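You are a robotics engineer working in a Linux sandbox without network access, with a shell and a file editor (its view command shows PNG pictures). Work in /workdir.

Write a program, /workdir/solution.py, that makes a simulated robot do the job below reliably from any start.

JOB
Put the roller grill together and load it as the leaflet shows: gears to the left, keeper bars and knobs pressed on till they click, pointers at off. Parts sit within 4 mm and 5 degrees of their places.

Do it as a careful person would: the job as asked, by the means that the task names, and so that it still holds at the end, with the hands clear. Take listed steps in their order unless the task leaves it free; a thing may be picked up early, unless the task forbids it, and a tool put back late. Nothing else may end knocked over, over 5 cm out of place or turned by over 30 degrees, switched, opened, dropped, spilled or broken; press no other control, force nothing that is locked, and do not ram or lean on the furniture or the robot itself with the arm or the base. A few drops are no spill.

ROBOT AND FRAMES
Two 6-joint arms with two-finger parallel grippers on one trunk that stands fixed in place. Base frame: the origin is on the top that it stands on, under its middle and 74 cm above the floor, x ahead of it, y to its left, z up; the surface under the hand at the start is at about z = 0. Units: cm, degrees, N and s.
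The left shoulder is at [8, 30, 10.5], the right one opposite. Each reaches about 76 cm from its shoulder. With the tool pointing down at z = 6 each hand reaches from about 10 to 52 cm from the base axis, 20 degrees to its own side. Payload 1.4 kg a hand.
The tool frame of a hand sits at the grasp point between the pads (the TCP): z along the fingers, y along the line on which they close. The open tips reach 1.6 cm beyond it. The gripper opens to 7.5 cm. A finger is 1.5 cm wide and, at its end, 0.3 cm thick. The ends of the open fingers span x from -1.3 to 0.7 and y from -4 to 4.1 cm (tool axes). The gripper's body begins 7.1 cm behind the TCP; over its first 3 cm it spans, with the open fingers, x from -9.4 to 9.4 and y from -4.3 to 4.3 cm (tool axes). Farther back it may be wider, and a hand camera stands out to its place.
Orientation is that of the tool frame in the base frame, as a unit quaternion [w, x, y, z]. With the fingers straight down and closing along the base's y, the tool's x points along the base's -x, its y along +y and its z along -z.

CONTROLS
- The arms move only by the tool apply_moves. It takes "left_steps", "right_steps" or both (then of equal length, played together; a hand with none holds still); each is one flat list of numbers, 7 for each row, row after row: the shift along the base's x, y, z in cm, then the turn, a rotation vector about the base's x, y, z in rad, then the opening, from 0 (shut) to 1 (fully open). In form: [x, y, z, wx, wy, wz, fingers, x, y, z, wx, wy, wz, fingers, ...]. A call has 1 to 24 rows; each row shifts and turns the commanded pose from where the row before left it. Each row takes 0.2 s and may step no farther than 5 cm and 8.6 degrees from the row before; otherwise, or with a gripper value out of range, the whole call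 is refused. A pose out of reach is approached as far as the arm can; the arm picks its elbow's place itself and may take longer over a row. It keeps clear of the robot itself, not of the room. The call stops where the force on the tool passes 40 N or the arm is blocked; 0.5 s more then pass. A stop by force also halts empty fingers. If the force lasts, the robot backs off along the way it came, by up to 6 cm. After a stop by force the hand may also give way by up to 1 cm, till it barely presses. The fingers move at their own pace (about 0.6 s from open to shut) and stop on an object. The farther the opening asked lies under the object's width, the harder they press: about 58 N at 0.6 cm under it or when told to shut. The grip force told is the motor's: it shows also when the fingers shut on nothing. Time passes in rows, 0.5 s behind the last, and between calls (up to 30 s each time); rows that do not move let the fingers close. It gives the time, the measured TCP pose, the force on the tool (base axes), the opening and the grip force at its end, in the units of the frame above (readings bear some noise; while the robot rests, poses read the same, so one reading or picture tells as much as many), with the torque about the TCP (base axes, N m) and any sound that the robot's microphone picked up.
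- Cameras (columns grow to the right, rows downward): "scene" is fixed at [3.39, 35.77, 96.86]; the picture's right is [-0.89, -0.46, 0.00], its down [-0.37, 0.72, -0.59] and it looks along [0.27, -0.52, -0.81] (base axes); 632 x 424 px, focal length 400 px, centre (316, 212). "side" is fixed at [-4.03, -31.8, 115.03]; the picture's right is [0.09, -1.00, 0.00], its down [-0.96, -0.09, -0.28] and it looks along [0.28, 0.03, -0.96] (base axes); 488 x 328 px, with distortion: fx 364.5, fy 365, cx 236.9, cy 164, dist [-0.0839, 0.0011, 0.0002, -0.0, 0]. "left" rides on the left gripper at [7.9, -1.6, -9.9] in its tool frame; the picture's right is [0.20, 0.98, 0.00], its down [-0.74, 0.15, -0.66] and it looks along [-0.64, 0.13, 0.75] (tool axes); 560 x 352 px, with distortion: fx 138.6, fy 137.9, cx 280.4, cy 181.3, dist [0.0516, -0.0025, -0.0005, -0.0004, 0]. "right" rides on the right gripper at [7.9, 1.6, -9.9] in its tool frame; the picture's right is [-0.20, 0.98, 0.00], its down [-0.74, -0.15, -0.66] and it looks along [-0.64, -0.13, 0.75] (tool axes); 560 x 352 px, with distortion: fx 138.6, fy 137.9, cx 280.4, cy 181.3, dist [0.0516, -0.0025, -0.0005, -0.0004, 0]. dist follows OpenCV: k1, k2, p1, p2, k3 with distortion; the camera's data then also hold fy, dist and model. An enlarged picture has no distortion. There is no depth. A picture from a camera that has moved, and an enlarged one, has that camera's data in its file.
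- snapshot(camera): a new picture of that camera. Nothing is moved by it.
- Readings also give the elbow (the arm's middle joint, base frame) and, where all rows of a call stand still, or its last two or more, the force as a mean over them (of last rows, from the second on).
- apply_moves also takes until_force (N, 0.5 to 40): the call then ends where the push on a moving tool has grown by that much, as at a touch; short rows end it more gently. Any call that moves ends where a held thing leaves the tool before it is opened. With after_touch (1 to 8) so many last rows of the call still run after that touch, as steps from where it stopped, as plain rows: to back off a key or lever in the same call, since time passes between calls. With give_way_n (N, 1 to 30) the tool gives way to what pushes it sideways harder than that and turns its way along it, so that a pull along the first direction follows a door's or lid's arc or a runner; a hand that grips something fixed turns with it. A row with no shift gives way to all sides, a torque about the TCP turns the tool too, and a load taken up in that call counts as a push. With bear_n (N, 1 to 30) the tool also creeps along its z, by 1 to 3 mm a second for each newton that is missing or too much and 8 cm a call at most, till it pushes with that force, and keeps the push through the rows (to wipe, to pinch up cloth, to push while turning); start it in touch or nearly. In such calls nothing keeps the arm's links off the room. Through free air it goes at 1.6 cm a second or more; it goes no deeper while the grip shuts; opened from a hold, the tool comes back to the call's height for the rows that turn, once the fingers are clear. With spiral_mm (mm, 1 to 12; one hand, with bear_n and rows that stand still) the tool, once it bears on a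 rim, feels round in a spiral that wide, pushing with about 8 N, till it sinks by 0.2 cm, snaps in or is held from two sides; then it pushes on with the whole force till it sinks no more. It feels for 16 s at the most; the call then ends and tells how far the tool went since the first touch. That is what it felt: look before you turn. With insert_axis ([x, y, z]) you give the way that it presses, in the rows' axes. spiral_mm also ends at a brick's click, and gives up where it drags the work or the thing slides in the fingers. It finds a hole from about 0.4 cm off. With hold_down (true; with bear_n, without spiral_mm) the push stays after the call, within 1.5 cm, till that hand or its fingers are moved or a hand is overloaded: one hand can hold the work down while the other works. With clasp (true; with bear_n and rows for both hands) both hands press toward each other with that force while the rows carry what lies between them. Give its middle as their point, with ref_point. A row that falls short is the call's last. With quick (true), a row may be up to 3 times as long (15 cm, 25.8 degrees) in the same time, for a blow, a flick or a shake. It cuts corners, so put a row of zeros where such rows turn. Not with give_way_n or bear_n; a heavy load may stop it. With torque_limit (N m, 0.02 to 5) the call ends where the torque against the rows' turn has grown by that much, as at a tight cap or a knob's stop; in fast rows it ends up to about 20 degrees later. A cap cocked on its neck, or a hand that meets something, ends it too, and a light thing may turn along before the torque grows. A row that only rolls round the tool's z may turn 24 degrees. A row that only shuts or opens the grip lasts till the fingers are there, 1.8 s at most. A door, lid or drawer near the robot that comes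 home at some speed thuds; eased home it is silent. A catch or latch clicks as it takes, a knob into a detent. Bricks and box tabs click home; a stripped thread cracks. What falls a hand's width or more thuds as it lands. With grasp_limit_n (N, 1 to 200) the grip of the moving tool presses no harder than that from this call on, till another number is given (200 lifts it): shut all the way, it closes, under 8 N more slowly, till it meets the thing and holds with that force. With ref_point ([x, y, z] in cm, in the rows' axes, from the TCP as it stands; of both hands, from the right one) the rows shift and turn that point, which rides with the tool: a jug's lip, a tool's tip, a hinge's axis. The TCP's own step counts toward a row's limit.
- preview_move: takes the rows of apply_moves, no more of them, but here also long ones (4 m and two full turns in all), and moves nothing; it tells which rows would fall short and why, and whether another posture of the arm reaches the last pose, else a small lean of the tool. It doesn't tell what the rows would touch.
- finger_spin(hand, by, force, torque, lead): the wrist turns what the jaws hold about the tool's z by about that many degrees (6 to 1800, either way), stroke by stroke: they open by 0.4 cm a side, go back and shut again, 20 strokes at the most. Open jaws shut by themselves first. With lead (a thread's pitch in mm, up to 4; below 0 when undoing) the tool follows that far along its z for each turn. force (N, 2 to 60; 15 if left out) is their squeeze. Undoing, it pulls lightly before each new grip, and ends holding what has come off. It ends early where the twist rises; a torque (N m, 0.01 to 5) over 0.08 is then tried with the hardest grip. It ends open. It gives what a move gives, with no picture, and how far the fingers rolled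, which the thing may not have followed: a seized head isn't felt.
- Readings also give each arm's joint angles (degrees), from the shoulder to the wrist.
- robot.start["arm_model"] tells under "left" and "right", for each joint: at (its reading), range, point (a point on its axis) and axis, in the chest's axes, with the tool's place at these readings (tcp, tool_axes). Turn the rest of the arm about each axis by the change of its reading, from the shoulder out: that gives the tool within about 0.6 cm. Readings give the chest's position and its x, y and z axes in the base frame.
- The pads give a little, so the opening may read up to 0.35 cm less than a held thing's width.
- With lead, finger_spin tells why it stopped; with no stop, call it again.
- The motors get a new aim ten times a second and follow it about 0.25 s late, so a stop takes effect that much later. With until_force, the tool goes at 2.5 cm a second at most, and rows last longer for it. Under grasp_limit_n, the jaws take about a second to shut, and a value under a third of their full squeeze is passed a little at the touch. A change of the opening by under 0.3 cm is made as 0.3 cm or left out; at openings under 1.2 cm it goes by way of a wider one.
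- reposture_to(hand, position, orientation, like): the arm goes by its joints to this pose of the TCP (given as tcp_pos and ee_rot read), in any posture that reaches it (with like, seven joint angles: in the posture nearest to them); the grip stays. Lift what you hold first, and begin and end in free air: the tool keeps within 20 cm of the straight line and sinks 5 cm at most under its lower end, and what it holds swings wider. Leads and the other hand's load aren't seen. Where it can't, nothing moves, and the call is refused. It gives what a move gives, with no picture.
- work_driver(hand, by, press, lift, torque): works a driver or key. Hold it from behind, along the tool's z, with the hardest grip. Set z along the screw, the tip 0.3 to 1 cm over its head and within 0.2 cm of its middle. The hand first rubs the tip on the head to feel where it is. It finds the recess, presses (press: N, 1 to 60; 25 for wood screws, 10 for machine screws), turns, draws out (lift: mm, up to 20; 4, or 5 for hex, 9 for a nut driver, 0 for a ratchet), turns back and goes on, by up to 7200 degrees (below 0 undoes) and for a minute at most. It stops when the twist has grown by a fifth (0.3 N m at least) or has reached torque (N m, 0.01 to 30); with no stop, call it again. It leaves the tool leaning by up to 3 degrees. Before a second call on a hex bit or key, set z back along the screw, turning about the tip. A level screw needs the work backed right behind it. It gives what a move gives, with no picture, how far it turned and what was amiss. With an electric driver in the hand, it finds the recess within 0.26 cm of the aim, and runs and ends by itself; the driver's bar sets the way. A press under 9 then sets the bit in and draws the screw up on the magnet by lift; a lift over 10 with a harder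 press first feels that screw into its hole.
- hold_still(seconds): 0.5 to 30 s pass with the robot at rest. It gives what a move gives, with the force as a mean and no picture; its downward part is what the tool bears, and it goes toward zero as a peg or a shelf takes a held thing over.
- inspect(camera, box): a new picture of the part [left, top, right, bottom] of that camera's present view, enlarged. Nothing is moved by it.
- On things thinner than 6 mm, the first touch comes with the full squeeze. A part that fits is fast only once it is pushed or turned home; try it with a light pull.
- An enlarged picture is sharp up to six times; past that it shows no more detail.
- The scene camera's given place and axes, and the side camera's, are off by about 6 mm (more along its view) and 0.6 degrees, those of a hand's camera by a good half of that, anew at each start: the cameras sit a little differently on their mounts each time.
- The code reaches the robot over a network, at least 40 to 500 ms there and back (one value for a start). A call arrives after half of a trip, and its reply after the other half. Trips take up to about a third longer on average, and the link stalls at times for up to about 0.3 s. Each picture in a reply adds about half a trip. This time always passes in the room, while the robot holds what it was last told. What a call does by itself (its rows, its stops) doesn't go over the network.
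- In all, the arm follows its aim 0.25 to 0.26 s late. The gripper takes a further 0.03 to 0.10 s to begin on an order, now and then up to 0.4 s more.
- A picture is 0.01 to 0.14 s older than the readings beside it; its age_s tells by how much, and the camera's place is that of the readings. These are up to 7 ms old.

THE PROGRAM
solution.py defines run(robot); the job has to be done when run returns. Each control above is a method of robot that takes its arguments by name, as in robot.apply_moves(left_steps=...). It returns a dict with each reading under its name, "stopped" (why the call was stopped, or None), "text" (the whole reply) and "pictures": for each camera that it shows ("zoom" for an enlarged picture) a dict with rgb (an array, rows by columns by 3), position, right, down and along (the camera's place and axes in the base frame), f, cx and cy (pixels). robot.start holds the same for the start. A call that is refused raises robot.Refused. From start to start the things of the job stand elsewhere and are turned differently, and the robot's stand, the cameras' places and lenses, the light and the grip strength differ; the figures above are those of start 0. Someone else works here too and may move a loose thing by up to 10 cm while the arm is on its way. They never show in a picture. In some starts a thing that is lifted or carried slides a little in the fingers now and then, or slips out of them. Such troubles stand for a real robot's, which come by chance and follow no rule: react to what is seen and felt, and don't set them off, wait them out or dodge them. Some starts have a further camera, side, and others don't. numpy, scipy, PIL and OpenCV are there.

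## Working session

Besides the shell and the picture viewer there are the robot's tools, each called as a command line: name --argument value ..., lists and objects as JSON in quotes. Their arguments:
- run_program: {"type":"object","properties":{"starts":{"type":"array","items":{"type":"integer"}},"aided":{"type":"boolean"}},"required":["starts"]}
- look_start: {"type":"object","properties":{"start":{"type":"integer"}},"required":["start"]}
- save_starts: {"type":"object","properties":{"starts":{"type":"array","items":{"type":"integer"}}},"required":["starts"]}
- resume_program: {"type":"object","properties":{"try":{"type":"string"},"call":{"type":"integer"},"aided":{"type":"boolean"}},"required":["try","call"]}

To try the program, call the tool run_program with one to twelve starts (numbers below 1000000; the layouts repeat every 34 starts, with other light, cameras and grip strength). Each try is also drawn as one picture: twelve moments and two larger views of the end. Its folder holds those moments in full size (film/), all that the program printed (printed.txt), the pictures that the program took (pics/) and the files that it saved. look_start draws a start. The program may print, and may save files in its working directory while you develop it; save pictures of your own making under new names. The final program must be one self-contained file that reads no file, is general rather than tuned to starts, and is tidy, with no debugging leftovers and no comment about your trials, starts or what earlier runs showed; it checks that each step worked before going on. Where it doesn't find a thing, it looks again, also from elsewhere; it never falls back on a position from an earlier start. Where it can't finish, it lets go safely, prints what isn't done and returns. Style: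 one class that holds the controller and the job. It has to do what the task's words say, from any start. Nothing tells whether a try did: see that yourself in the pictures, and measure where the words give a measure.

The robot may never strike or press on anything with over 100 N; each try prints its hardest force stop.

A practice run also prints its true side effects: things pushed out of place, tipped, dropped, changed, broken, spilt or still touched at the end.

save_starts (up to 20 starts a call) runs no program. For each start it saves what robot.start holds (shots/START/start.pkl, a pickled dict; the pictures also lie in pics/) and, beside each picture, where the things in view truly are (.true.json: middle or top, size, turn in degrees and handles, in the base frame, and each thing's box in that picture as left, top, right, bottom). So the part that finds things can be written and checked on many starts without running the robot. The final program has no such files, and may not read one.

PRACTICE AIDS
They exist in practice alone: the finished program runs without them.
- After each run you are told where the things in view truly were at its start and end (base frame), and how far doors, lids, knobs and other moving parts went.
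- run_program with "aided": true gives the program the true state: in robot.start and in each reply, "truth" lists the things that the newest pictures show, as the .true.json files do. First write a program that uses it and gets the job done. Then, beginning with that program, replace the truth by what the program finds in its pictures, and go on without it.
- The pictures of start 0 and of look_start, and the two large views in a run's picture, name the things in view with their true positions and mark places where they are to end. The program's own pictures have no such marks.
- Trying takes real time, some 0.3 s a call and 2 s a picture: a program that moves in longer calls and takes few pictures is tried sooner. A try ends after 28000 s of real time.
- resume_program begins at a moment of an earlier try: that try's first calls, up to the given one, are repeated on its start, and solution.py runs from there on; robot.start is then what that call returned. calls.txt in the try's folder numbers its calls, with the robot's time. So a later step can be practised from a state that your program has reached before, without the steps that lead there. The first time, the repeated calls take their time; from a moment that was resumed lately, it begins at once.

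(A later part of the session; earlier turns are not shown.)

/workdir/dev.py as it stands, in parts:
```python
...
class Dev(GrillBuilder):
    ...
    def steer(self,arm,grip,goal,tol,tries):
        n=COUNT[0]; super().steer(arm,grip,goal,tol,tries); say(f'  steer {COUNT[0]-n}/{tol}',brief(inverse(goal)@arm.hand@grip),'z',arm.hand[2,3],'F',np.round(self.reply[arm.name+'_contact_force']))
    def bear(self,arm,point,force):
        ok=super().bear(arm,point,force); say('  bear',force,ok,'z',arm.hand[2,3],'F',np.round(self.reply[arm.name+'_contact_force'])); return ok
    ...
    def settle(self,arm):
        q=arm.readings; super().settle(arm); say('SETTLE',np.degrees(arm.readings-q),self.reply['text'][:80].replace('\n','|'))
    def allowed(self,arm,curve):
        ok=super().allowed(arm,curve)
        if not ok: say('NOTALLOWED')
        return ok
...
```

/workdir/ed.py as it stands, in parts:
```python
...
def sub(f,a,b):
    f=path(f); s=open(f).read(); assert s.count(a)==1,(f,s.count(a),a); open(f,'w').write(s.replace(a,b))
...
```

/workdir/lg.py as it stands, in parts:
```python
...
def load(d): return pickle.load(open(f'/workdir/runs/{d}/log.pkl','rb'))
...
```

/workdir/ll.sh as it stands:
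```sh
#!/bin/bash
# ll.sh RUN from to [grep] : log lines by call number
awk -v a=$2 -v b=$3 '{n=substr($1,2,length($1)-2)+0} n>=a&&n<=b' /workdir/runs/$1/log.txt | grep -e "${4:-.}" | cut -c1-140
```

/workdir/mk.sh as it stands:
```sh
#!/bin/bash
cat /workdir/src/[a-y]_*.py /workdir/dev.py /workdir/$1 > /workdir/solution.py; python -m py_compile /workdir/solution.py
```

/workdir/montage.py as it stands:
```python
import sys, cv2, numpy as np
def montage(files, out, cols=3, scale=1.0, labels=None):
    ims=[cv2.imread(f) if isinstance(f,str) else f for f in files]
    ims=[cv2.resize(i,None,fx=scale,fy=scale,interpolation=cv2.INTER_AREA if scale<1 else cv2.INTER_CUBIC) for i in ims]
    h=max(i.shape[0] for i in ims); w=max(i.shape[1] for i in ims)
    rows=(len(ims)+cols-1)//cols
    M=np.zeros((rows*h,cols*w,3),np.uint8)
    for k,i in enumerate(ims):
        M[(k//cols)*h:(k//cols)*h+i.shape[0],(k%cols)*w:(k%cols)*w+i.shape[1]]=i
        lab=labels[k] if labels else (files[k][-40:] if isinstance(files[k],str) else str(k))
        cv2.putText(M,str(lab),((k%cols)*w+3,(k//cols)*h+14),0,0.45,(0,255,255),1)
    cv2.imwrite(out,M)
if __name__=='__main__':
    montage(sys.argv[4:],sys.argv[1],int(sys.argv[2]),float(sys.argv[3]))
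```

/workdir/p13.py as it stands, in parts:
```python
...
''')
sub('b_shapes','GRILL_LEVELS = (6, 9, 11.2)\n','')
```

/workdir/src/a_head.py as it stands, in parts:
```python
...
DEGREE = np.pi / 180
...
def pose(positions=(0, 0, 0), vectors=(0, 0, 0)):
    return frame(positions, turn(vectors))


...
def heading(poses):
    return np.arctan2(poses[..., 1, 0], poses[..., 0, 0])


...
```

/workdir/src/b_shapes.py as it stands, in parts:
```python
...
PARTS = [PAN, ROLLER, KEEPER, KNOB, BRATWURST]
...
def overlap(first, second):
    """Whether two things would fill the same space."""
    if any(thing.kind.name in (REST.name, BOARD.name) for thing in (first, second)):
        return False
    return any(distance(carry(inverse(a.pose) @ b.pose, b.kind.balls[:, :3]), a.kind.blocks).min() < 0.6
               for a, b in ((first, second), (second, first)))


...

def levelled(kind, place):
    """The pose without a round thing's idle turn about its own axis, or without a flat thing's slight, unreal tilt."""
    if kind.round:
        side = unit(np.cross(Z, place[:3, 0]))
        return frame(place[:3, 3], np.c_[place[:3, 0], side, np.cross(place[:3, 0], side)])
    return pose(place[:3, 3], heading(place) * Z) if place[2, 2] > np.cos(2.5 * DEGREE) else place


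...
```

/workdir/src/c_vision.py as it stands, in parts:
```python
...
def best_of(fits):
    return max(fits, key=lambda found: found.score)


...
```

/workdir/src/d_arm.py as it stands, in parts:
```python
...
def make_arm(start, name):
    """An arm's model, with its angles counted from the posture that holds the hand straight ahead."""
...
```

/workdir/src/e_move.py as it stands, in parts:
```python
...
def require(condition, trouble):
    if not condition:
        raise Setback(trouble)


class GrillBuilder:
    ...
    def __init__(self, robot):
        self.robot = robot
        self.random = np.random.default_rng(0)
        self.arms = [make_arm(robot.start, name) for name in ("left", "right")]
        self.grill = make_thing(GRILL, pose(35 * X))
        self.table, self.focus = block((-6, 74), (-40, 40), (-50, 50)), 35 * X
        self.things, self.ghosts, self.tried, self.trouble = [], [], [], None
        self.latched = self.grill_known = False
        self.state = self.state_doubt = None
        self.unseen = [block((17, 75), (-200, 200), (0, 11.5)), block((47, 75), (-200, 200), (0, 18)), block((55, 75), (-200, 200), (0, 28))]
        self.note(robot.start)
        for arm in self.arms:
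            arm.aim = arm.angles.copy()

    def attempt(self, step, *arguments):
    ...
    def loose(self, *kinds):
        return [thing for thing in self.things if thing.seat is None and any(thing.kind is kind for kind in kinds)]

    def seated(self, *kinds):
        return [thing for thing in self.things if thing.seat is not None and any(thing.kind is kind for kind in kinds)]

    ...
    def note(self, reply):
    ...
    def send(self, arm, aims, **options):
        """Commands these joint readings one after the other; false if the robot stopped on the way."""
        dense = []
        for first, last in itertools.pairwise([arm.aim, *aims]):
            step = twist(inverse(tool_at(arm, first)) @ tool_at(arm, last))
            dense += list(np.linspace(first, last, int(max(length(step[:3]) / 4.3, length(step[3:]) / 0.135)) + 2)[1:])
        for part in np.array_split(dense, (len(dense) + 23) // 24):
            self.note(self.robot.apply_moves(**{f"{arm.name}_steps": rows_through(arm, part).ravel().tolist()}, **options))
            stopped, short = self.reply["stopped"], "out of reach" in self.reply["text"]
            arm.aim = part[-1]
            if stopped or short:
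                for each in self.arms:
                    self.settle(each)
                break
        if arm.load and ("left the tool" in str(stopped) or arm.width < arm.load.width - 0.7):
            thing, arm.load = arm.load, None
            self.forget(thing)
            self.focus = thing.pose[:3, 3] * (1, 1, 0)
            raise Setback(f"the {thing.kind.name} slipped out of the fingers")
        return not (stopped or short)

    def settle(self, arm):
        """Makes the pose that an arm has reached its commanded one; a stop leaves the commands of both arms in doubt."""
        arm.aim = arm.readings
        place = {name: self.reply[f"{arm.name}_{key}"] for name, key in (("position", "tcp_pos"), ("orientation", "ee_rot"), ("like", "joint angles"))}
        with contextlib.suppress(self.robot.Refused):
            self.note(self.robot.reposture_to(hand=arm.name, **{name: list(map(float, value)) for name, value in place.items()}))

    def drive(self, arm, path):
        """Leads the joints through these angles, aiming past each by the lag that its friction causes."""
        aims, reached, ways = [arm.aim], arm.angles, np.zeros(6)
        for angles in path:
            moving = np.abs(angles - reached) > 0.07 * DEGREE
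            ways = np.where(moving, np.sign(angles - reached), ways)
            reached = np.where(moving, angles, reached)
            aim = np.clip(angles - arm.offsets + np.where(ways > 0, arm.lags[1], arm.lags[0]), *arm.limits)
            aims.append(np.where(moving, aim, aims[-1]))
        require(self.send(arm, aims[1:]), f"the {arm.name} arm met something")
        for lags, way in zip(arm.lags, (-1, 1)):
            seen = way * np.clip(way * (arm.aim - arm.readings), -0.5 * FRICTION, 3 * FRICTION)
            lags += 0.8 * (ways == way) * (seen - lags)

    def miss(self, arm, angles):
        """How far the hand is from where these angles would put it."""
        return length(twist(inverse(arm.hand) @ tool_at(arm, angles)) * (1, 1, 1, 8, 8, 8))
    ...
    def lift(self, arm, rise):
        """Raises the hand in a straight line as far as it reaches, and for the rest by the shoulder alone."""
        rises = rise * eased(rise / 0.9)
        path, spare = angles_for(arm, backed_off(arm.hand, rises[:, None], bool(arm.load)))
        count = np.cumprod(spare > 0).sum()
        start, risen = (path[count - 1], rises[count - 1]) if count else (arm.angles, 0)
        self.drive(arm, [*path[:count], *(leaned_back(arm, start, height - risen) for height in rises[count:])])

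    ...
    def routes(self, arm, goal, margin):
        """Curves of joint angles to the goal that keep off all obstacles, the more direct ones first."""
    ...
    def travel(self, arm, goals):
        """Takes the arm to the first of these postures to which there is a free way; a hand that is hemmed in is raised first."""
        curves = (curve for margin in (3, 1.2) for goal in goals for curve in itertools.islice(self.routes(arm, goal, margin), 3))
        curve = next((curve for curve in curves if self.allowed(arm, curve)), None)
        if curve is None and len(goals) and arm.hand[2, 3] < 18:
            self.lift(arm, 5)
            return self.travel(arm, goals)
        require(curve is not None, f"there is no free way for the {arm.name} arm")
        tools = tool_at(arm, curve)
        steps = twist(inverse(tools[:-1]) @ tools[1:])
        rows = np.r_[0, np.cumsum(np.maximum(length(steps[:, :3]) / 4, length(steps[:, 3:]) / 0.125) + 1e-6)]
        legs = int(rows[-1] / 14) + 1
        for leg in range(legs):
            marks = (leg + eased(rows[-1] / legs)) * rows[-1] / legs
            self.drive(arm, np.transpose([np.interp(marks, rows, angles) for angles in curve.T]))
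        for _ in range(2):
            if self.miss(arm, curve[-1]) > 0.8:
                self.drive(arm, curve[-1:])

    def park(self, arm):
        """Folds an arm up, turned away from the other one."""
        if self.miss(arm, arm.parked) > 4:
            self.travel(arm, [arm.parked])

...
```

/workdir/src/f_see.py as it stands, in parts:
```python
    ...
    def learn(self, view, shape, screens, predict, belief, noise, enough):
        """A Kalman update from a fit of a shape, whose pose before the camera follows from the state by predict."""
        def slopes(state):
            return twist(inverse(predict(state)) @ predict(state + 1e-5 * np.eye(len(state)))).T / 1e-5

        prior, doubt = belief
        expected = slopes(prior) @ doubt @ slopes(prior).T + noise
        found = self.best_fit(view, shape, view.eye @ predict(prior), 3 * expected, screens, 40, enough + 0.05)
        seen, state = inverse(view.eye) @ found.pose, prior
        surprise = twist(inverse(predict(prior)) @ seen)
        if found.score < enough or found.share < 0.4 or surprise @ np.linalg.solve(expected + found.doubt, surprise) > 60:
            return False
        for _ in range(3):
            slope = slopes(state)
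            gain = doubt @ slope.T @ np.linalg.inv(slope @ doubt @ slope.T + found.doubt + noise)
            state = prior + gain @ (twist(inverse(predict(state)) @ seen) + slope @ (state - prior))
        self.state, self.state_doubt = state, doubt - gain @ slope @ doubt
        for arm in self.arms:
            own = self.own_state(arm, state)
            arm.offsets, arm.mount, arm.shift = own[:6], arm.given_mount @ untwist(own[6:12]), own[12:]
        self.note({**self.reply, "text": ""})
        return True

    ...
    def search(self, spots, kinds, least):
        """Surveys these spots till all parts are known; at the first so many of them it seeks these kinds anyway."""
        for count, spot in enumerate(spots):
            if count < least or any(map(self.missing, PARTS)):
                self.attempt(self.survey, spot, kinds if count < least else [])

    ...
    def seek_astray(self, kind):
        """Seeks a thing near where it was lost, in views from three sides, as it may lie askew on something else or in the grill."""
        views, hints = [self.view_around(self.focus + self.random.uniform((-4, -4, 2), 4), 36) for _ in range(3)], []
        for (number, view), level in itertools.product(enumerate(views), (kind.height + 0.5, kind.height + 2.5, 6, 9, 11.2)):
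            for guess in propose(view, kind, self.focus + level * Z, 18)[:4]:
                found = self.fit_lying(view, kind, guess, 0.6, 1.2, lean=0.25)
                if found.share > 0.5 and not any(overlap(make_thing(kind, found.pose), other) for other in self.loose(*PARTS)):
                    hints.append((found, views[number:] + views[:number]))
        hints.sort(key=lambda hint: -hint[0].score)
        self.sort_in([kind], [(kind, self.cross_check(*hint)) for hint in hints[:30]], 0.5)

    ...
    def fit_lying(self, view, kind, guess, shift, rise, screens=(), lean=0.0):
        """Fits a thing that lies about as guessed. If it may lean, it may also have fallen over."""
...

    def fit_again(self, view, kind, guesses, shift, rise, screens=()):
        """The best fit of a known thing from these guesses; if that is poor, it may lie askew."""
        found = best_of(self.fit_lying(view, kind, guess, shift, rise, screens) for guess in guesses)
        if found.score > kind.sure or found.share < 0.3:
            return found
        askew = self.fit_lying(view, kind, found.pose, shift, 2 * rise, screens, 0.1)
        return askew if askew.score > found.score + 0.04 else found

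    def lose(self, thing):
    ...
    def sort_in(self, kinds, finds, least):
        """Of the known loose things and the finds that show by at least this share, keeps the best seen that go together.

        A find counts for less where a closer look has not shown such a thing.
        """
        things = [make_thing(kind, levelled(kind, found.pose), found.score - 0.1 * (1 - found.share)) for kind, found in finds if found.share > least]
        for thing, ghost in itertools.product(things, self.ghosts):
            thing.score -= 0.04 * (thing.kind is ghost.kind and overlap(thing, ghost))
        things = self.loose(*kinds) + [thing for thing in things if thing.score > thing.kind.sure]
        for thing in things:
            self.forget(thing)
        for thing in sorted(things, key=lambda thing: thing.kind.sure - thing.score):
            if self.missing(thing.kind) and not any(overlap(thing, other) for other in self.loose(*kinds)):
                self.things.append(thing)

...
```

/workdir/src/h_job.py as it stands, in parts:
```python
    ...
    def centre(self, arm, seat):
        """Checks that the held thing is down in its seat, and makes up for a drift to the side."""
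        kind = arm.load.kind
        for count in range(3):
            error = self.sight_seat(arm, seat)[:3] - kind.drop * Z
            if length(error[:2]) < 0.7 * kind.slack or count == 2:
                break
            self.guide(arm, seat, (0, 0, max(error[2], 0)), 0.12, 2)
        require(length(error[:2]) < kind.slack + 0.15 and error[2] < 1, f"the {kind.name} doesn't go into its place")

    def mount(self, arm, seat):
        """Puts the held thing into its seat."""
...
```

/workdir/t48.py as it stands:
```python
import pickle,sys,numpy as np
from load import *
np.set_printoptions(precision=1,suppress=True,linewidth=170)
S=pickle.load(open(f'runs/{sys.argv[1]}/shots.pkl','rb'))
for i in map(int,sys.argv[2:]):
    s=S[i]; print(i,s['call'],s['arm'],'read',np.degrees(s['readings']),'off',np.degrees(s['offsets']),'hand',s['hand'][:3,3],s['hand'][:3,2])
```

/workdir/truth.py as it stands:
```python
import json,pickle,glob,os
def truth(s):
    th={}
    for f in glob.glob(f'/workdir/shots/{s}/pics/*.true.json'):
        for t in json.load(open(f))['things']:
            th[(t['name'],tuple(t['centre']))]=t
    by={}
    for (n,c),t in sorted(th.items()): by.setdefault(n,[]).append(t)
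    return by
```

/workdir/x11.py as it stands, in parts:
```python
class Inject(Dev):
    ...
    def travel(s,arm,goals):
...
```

```bash
cd /workdir
cp solution.py old/sol_x11.py; cat > solution.py <<'E'
import numpy as np
def run(robot):
    f=open('log.txt','w')
    def show(tag,r): print('---',tag,'\n',r['text'][:900],file=f,flush=True)
    r=robot.hold_still(seconds=0.5); show('hold',r)
    show('pv0',robot.preview_move(left_steps=[0,0,0,0,0,0,0.55]))
    show('pv up',robot.preview_move(left_steps=[0,0,1,0,0,0,0.55]))
    show('pv in',robot.preview_move(left_steps=[-0.4,1,0,0,0,0,0.55]))
    show('pv in2',robot.preview_move(left_steps=[-0.8,2,0.5,0,0,0,0.55]*3))
    show('zero',robot.apply_moves(left_steps=[0,0,0,0,0,0,0.55]))
    show('up',robot.apply_moves(left_steps=[0,0,1,0,0,0,0.55]*3))
    r=robot.apply_moves(left_steps=[-0.4,1,0.3,0,0,0,0.55]*3); show('in',r)
    r=robot.reposture_to(hand='left',position=r['left_tcp_pos'],orientation=r['left_ee_rot'],like=r['left_joint angles']); show('settle',r)
    show('pv in2',robot.preview_move(left_steps=[-0.8,2,0.5,0,0,0,0.55]*3))
E
python - <<'E'
import pickle,numpy as np
from load import *
st=pickle.load(open('/workdir/shots/34/start.pkl','rb'))
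arm=make_arm(st,'left')
shoulder, upper, fore, hand = np.diff(np.vstack([arm.points[:4], arm.wrist]), axis=0) @ (1, 0, -1j)
print(shoulder,upper,fore,hand,-np.degrees(np.angle(fore/upper)))
E
```

```text
(2.000099908825206-4.09j) (0.00018078702196433483-26.407699246427406j) (24.49659157343085-5.9996583078285255j) (7.40414305802225+0.0008283987534412063j) -76.23773474428633
```

resume_program --try "runs/038_start31" --call 620

```text
start 31: the program ran to its end; ended at 1112 s after 10 calls; force stops 0; side effects: none; picture: runs/039_start31/film.png
truly, at the start (base frame, cm): roller grill middle [33.7, 21.3, 5.6], turned -87.0 degrees; drip pan middle [24.3, -7.1, 1.2], turned 86.0 degrees; steel roller middle [6.7, 45.6, 1.4], turned -37.0 degrees; steel roller middle [22.5, 49.4, 2.7], turned -80.0 degrees; steel roller middle [27.2, 50.3, 2.7], turned -80.0 degrees; steel roller middle [32.0, 51.1, 2.7], turned -80.0 degrees; steel roller middle [36.7, 52.0, 2.7], turned -80.0 degrees; bratwurst middle [52.6, -3.0, 2.1], turned -1.0 degrees; bratwurst middle [55.3, -27.4, 1.1], turned -151.0 degrees; bratwurst middle [52.5, -11.8, 2.1], turned -1.0 degrees; bratwurst middle [63.7, -5.2, 1.1], turned 98.0 degrees; keeper bar middle [31.1, -21.2, 0.7], turned -88.0 degrees; dial knob middle [62.6, 55.3, 1.0], turned -179.0 degrees; keeper bar middle [33.2, -30.8, 0.7], turned -61.0 degrees; dial knob middle [60.3, 61.3, 1.0], turned 127.0 degrees; roller rest middle [27.2, 50.3, 1.4], turned -80.0 degrees
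truly, at the end (base frame, cm): roller grill middle [33.7, 21.3, 5.6], turned -87.0 degrees; drip pan middle [33.3, 17.3, 2.4], turned -87.0 degrees; steel roller middle [33.9, 17.7, 7.8], turned -87.0 degrees; steel roller middle [26.8, 17.0, 7.8], turned -87.0 degrees; steel roller middle [30.4, 17.1, 7.8], turned -87.0 degrees; steel roller middle [41.1, 18.0, 7.8], turned -87.0 degrees; steel roller middle [37.5, 17.7, 7.8], turned -87.0 degrees; bratwurst middle [52.6, -3.0, 2.1], turned -1.0 degrees; bratwurst middle [55.3, -27.4, 1.1], turned -151.0 degrees; bratwurst middle [52.5, -11.8, 2.1], turned -1.0 degrees; bratwurst middle [63.7, -5.2, 1.1], turned 98.0 degrees; keeper bar middle [31.1, -21.2, 0.7], turned -88.0 degrees; dial knob middle [62.6, 55.3, 1.0], turned -179.0 degrees; keeper bar middle [33.2, -30.8, 0.7], turned -61.0 degrees; dial knob middle [60.3, 61.3, 1.0], turned 127.0 degrees; sausage board middle [52.5, -9.6, 1.1], turned -1.0 degrees
```

```bash
cd /workdir && grep -v "right_\|chest\|moment\|grip_f\|width\|elbow\|^ *$\|ee_rot\|contact" runs/039_start31/log.txt | cut -c1-330
```

```text
--- hold 
 time: 1105.6
left_tcp_pos: [28.37, -21.16, 10.44]
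left_mean force: [1.37, -3.11, 0.7]
left_joint angles: [65.8, 58.1, 0.0, 24.2, 74.7, 101.7, 66.6]
--- pv0 
 every row is in reach
--- pv up 
 left hand would fall short: row 1 (row 1: the arm can't take that pose from this posture; short by 0.3 cm and 0.0 degrees; another posture of the arm reaches the last pose)
--- pv in 
 every row is in reach
--- pv in2 
 every row is in reach
--- zero 
 time: 1107.6
left_tcp_pos: [28.39, -21.15, 10.46]
left_mean force: [0.86, -3.21, -0.1]
left_joint angles: [65.8, 58.0, 0.0, 24.3, 74.7, 101.7, 66.6]
left joints allow a turn about the tool's z of: [0.0, -50.0]
--- up 
 time: 1108.8
left_tcp_pos: [28.52, -21.43, 14.47]
left_joint angles: [65.7, 58.1, 0.0, 16.0, 78.3, 101.6, 66.6]
left hand out of reach, approached as far as the arm can: row 2 (row 2: the arm can't take that pose from this posture; short by 1.0 cm and 0.0 degrees)
left joints allow a turn about the tool's z of: [0.0, 0.0]
--- in 
 time: 1110.2
left_tcp_pos: [26.98, -17.88, 13.01]
left_joint angles: [65.7, 42.8, 0.0, 46.3, 68.0, 101.6, 66.6]
left joints allow a turn about the tool's z of: [40.0, -50.0]
--- settle 
 time: 1111.1
left_tcp_pos: [26.98, -17.98, 12.77]
left_joint angles: [65.8, 42.8, 0.0, 46.8, 67.4, 101.8, 66.5]
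--- pv in2 
 every row is in reach
```

```bash
cd /workdir && ./ll.sh 038_start31 363 421 | cut -c1-130; python t48.py 038_start31 76 77 78 79
```

```text
[363]  v74 grill 0.72/0.51 [-0.1 -0.17 -0 0 -0.1 0]
[363]  v74 roller 0.79/0.68 [-0.19 0.03 0.05 -0 0 -0.1]
[363] CHECK roller [-0.19 0.03 0.05 -0 0 -0.1]
[363] PLAN roller left 11.95 [28 50.3 2.8 -80]
[367]  v75 first [0.71, 0.75, 0.8] [0.27 -0.09 0.1 -0.1 -0 179.9]
[367] PLAN roller left 5.83 [27.9 50 2.9 100]
[371]  v76 first [0.77, 0.8, 0.77] [0 -0.22 -0.14 0 0 -0.5]
[373]   steer 2/0.4 [0.01 -0.1 -0.27 -1.4 -0.4 0.1] z 6.79 F [2 0 -0]
[374]  v77 roller 0.78/0.60 [-0.07 0.2 0.09 0.1 0 0.1]
[376]   steer 2/0.2 [0.01 0.03 -0.05 -0.5 0.6 0.1] z 5.13 F [2 1 -0]
[379]   steer 3/0.15 [-0.04 0.09 -0.09 -0.7 -0.5 0.7] z 3.62 F [3 1 0]
[380]   fingers 0.00 -> 2.50 60.50
[382]  v78 roller 0.81/0.39 [0.08 -0.05 0.15 0 0.1 0.4]
[382] MOUNT
[388]  v79 roller 0.76/0.39 [0.04 0.03 -0.02 -0 0.2 0.3]
[388]  v79 roller 0.77/0.39 [0.09 0.02 -0.1 -0 0.6 0.2]
[388]  v79 grill 0.77/0.54 [0.38 0.01 0.15 0.1 -0.1 -0.2]
[388]  seat [-0.5 0.32 9.22 0 0.9 -0.6]
[392]   steer 4/0.25 [-0.24 -0.86 -0.78 -5.1 1.7 -1.4] z 12.89 F [-0 -0 -1]
[393]  v80 roller 0.71/0.39 [0 -0.03 0.04 -0 -0.3 0.1]
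[393]  v80 roller 0.73/0.39 [-0.06 -0.03 0.24 -0.1 0.3 0.3]
[393]  v80 grill 0.74/0.50 [-0.05 0.11 0.03 0.2 -0.1 0]
[393]  seat [-0.17 -1 4.29 -0 1.5 -1.5]
[395]   steer 2/0.13 [0.07 0.19 0.7 0.7 -0.1 -1.3] z 13.58 F [2 1 0]
[395] SETBACK in mount : the roller hangs up @ mount present line_up guide
[404]  v81 grill 0.74/0.97 [0.05 0.16 0.05 0.1 0.2 0.2]
[404] GRILL moved [-0.11 0.08 -0.18 -0.3 0.3 0]
[404] MOUNT
[412]  v82 roller 0.75/0.40 [0.26 0.07 0.02 0.1 -0.1 -0.3]
[412]  v82 roller 0.77/0.40 [0.36 0.05 -0.13 0.1 0.2 -0.3]
[412]  v82 grill 0.76/0.51 [0.04 -0.25 0.06 0.1 -0 -0.2]
[412]  seat [0.61 0.6 9.17 -0 -0.8 -1.9]
[416]   steer 4/0.25 [-0.13 -0.72 -0.3 -4 1.2 -1.1] z 13.29 F [1 0 -1]
[417]  v83 roller 0.76/0.39 [0.03 -0.05 0.04 -0.1 0.1 0.3]
[417]  v83 roller 0.75/0.38 [-0.01 -0.05 0.29 -0.1 1.2 0.4]
[417]  v83 grill 0.75/0.51 [-0.07 0.15 0.04 -0 -0.1 0.3]
[417]  seat [-0.02 -1.02 4.74 -0 1.4 -0.9]
[419]   steer 2/0.13 [0.1 0.35 0.69 0.2 0 -0.5] z 13.72 F [2 0 -1]
[419] SETBACK in mount : the roller hangs up @ mount present line_up guide
76 371 left read [ 21.7  20.6   5.   84.4  26.3 102.9] off [ 0.4  0.  -0.1 -1.3 -0.5  0.1] hand [30.2 51.8 10.3] [-0.4  0.3 -0.9]
77 374 left read [ 21.6  26.4   6.2  82.6  25.6 102.6] off [ 0.4  0.  -0.1 -1.3 -0.5  0.1] hand [30.1 51.6  6.8] [-0.5  0.3 -0.8]
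78 382 left read [ 23.2  23.7   9.8  81.2  25.4 104. ] off [ 0.4  0.  -0.1 -1.3 -0.5  0.1] hand [28.6 51.8  6.8] [-0.5  0.2 -0.8]
79 388 left read [ -10.7   -5.6   13.3   79.   -18.1 -103.6] off [ 0.4  0.  -0.1 -1.3 -0.5  0.1] hand [31.4 16.  17.9] [ 0.  -0.3 -0.9]
```

```bash
cd /workdir && cat ed.py && cat > p14.py <<'E'
from ed import *
sub('e_move','''        curves = (curve for margin in (3, 1.2) for goal in goals for curve in itertools.islice(self.routes(arm, goal, margin), 3))
        curve = next((curve for curve in curves if self.allowed(arm, curve)), None)
        if curve is None and len(goals) and arm.hand[2, 3] < 18:
            self.lift(arm, 5)
            return self.travel(arm, goals)
''','''        for count in range(3):
            if count:
                self.lift(arm, 5)
            curves = (curve for margin in (3, 1.2) for goal in goals for curve in itertools.islice(self.routes(arm, goal, margin), 3))
            curve = next((curve for curve in curves if self.allowed(arm, curve)), None)
            if curve is not None or not len(goals) or arm.hand[2, 3] > 18:
                break
''')
sub('e_move','''            lags += 0.8 * (ways == way) * (seen - lags)
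''','''            lags += 0.8 * (ways == way) * (seen - lags)
        if np.abs(arm.aim - arm.readings).max() > 4.5 * DEGREE:
            self.settle(arm)
''')
sub('e_move','''        """Makes the pose that an arm has reached its commanded one; a stop leaves the commands of both arms in doubt."""''',
'''        """Makes the pose that an arm has reached its commanded one, where that is in doubt."""''')
sub('e_move','''        self.note(robot.start)
        for arm in self.arms:
            arm.aim = arm.angles.copy()
''','''        self.note(robot.start)
''')
sub('h_job','''        for arm in self.arms:
            self.park(arm)
        require(any(''','''        for arm in self.arms:
            self.settle(arm)
            self.park(arm)
        require(any(''')
sub('f_see','''        return askew if askew.score > found.score + 0.04 else found
''','''        found = best_of([found, self.fit_lying(view, kind, flattened(askew.pose), shift / 2, rise, screens)])
        return askew if askew.score > found.score + 0.04 else found
''')
sub('f_see','''for other in self.loose(*PARTS)):
                    hints''','''for other in self.parts()):
                    hints''')
sub('f_see','''not any(overlap(thing, other) for other in self.loose(*kinds)):''','''not any(overlap(thing, other) for other in self.loose(*kinds) + self.seated(thing.kind)):''')
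sub('f_see','for other in self.parts()):','for other in self.loose(*PARTS) + self.seated(kind)):')
sub('b_shapes','''def levelled(kind, place):''','''def flattened(place):
    return pose(place[:3, 3], heading(place) * Z)


def levelled(kind, place):''')
sub('b_shapes','''    return pose(place[:3, 3], heading(place) * Z) if place[2, 2]''','''    return flattened(place) if place[2, 2]''')
E
python p14.py && grep -n "arm.aim" src/*.py | cut -c1-120 | head -20
python - <<'E'
import re
s=open('/workdir/dev.py').read()
s=s.replace("""'F',np.round(self.reply[arm.name+'_contact_force']))
    def bear""","""'F',np.round(self.reply[arm.name+'_contact_force']),'lag',np.degrees(arm.aim-arm.readings).round(1),*(('q',np.degrees(arm.readings).round()) if COUNT[0]-n==tries else ()))
    def bear""")
open('/workdir/dev.py','w').write(s)
E
grep -n "def steer" -A1 dev.py | cut -c1-100; cat mock.py | head -60
```

```text
import os
def path(f): return '/workdir/'+f if os.path.exists('/workdir/'+f) else f'/workdir/src/{f}.py'
def sub(f,a,b):
    f=path(f); s=open(f).read(); assert s.count(a)==1,(f,s.count(a),a); open(f,'w').write(s.replace(a,b))
def cut(f,a,b,new):
    """replace from marker a up to (not including) marker b"""
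    f=path(f); s=open(f).read(); i=s.index(a); j=s.index(b,i+1) if b else len(s); open(f,'w').write(s[:i]+new+s[j:])
src/d_arm.py:107:    tools = tool_at(arm, np.vstack([arm.aim, aims]))
src/e_move.py:67:        for first, last in itertools.pairwise([arm.aim, *aims]):
src/e_move.py:73:            arm.aim = part[-1]
src/e_move.py:87:        arm.aim = arm.readings
src/e_move.py:94:        aims, reached, ways = [arm.aim], arm.angles, np.zeros(6)
src/e_move.py:103:            seen = way * np.clip(way * (arm.aim - arm.readings), -0.5 * FRICTION, 3 * FRICTION)
src/e_move.py:105:        if np.abs(arm.aim - arm.readings).max() > 4.5 * DEGREE:
src/e_move.py:151:        return self.send(arm, np.linspace(arm.aim, arm.readings + gives + FRICTION * np.tanh(gives / F
src/e_move.py:155:        self.send(arm, [arm.aim], grasp_limit_n=force)
75:    def steer(self,arm,grip,goal,tol,tries):
76-        n=COUNT[0]; super().steer(arm,grip,goal,tol,tries); say(f'  steer {COUNT[0]-n}/{tol}',bri
import os; os.environ["OMP_NUM_THREADS"]=os.environ["OPENBLAS_NUM_THREADS"]="1"
import pickle,glob,time,sys
exec(''.join(open(_f).read() for _f in sorted(glob.glob('/workdir/src/[a-y]_*.py'))))
from truth import truth
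np.set_printoptions(precision=1,suppress=True,linewidth=190)
NAMES={'roller grill':GRILL,'drip pan':PAN,'steel roller':ROLLER,'keeper bar':KEEPER,'dial knob':KNOB,'bratwurst':BRATWURST,'roller rest':REST,'sausage board':BOARD}
LEAF=pickle.load(open('/workdir/leaf.pkl','rb'))
def true_pose(t):
    c=np.array(t['centre'],float)
    if t['name']=='roller grill': c[2]=0
    if t['name'] in('roller rest','sausage board'): c[2]=0.33
    return pose(c,Z*np.radians(t['yaw']))
class Mock(GrillBuilder):
    def __init__(s,n):
        super().__init__(Record(start=pickle.load(open(f'/workdir/shots/{n}/start.pkl','rb'))))
        tr=truth(n); s.unseen=[]
        s.things=[make_thing(NAMES[k],true_pose(t)) for k,v in tr.items() for t in v if k in NAMES]
        s.grill=[t for t in s.things if t.kind is GRILL][0]
        for stand,part,h in((BOARD,BRATWURST,2),(REST,ROLLER,2.5)):
            up=[t.pose for t in s.loose(part) if t.pose[2,3]>h]
            if not s.loose(stand) and up: s.things.append(make_thing(stand,pose(np.mean([p[:3,3] for p in up],0)*(1,1,0)+0.33*Z,heading(up[0])*Z)))
        x,y,a=LEAF[n]; s.things.append(make_thing(LEAFLET,pose((x,y,0),Z*np.radians(a))@spins(X,-30*DEGREE))); s.table=block((-6,74),(y-50,y+50),(-50,50))
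        for arm in s.arms: s.jump(arm,arm.parked)
    def jump(s,arm,q): arm.angles=q; arm.hand=tool_at(arm,q)
if __name__=='__main__':
  for n in map(int,sys.argv[1:]) if sys.argv[1:] else range(34):
    c=Mock(n); out=[]; t0=time.time()
    for kind in PARTS:
        o=kind.name[:2]+':'
        for seat in kind.seats:
            for hop in range(4):
                loose=c.loose(kind)
                if not loose: o+=' ?'; break
                try: p=c.plan(loose,seat)
                except Setback: o+=' FAIL'+str([t.pose[:2,3].round() for t in loose][0]); break
                o+=f' {p.arm.name[0].upper()}{p.totals.min():.0f}'
                if p.spot is not None: p.thing.pose=p.spot; o+='>'; continue
                p.thing.pose=c.grill.pose@seat; p.thing.seat=seat; break
        out.append(o.replace('> ','>'))
    print(n,' | '.join(out),f'{time.time()-t0:.0f}s',flush=True)
```

```bash
cd /workdir && python - <<'E'
from ed import *
sub('h_job','''            self.settle(arm)
            self.park(arm)
''','''            self.settle(arm)
        for arm in self.arms:
            self.park(arm)
''')
import glob,re,collections
tot=0; per=collections.Counter(); runs=collections.Counter()
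for f in sorted(glob.glob('runs/0[23][0-9]_*/log.txt')):
    if int(f[5:8])<28 or int(f[5:8]) in(29,37,39): continue
    L=open(f).read().split('\n'); tot+=1; ks=[]
    for i,l in enumerate(L):
        if 'left the tool' in l and 'STOP' in l:
            m=next((re.search(r'the (\w+( \w+)?) slipped',x) for x in L[i:i+8] if 'slipped' in x),None)
            ks.append(m.group(1) if m else '?')
    per.update(ks); runs[len(ks)]+=1
    if ks: print(f[5:-8],ks)
print(tot,per,runs)
E
./mk.sh x0.py
```

```text
030_start1 ['knob']
030_start2 ['drip pan', 'bratwurst']
030_start5 ['bratwurst']
031_start14 ['keeper bar']
031_start15 ['drip pan']
031_start16 ['drip pan']
038_start26 ['keeper bar', 'bratwurst', 'bratwurst', 'bratwurst']
038_start31 ['bratwurst']
45 Counter({'bratwurst': 6, 'drip pan': 3, 'keeper bar': 2, 'knob': 1}) Counter({0: 37, 1: 6, 2: 1, 4: 1})
```

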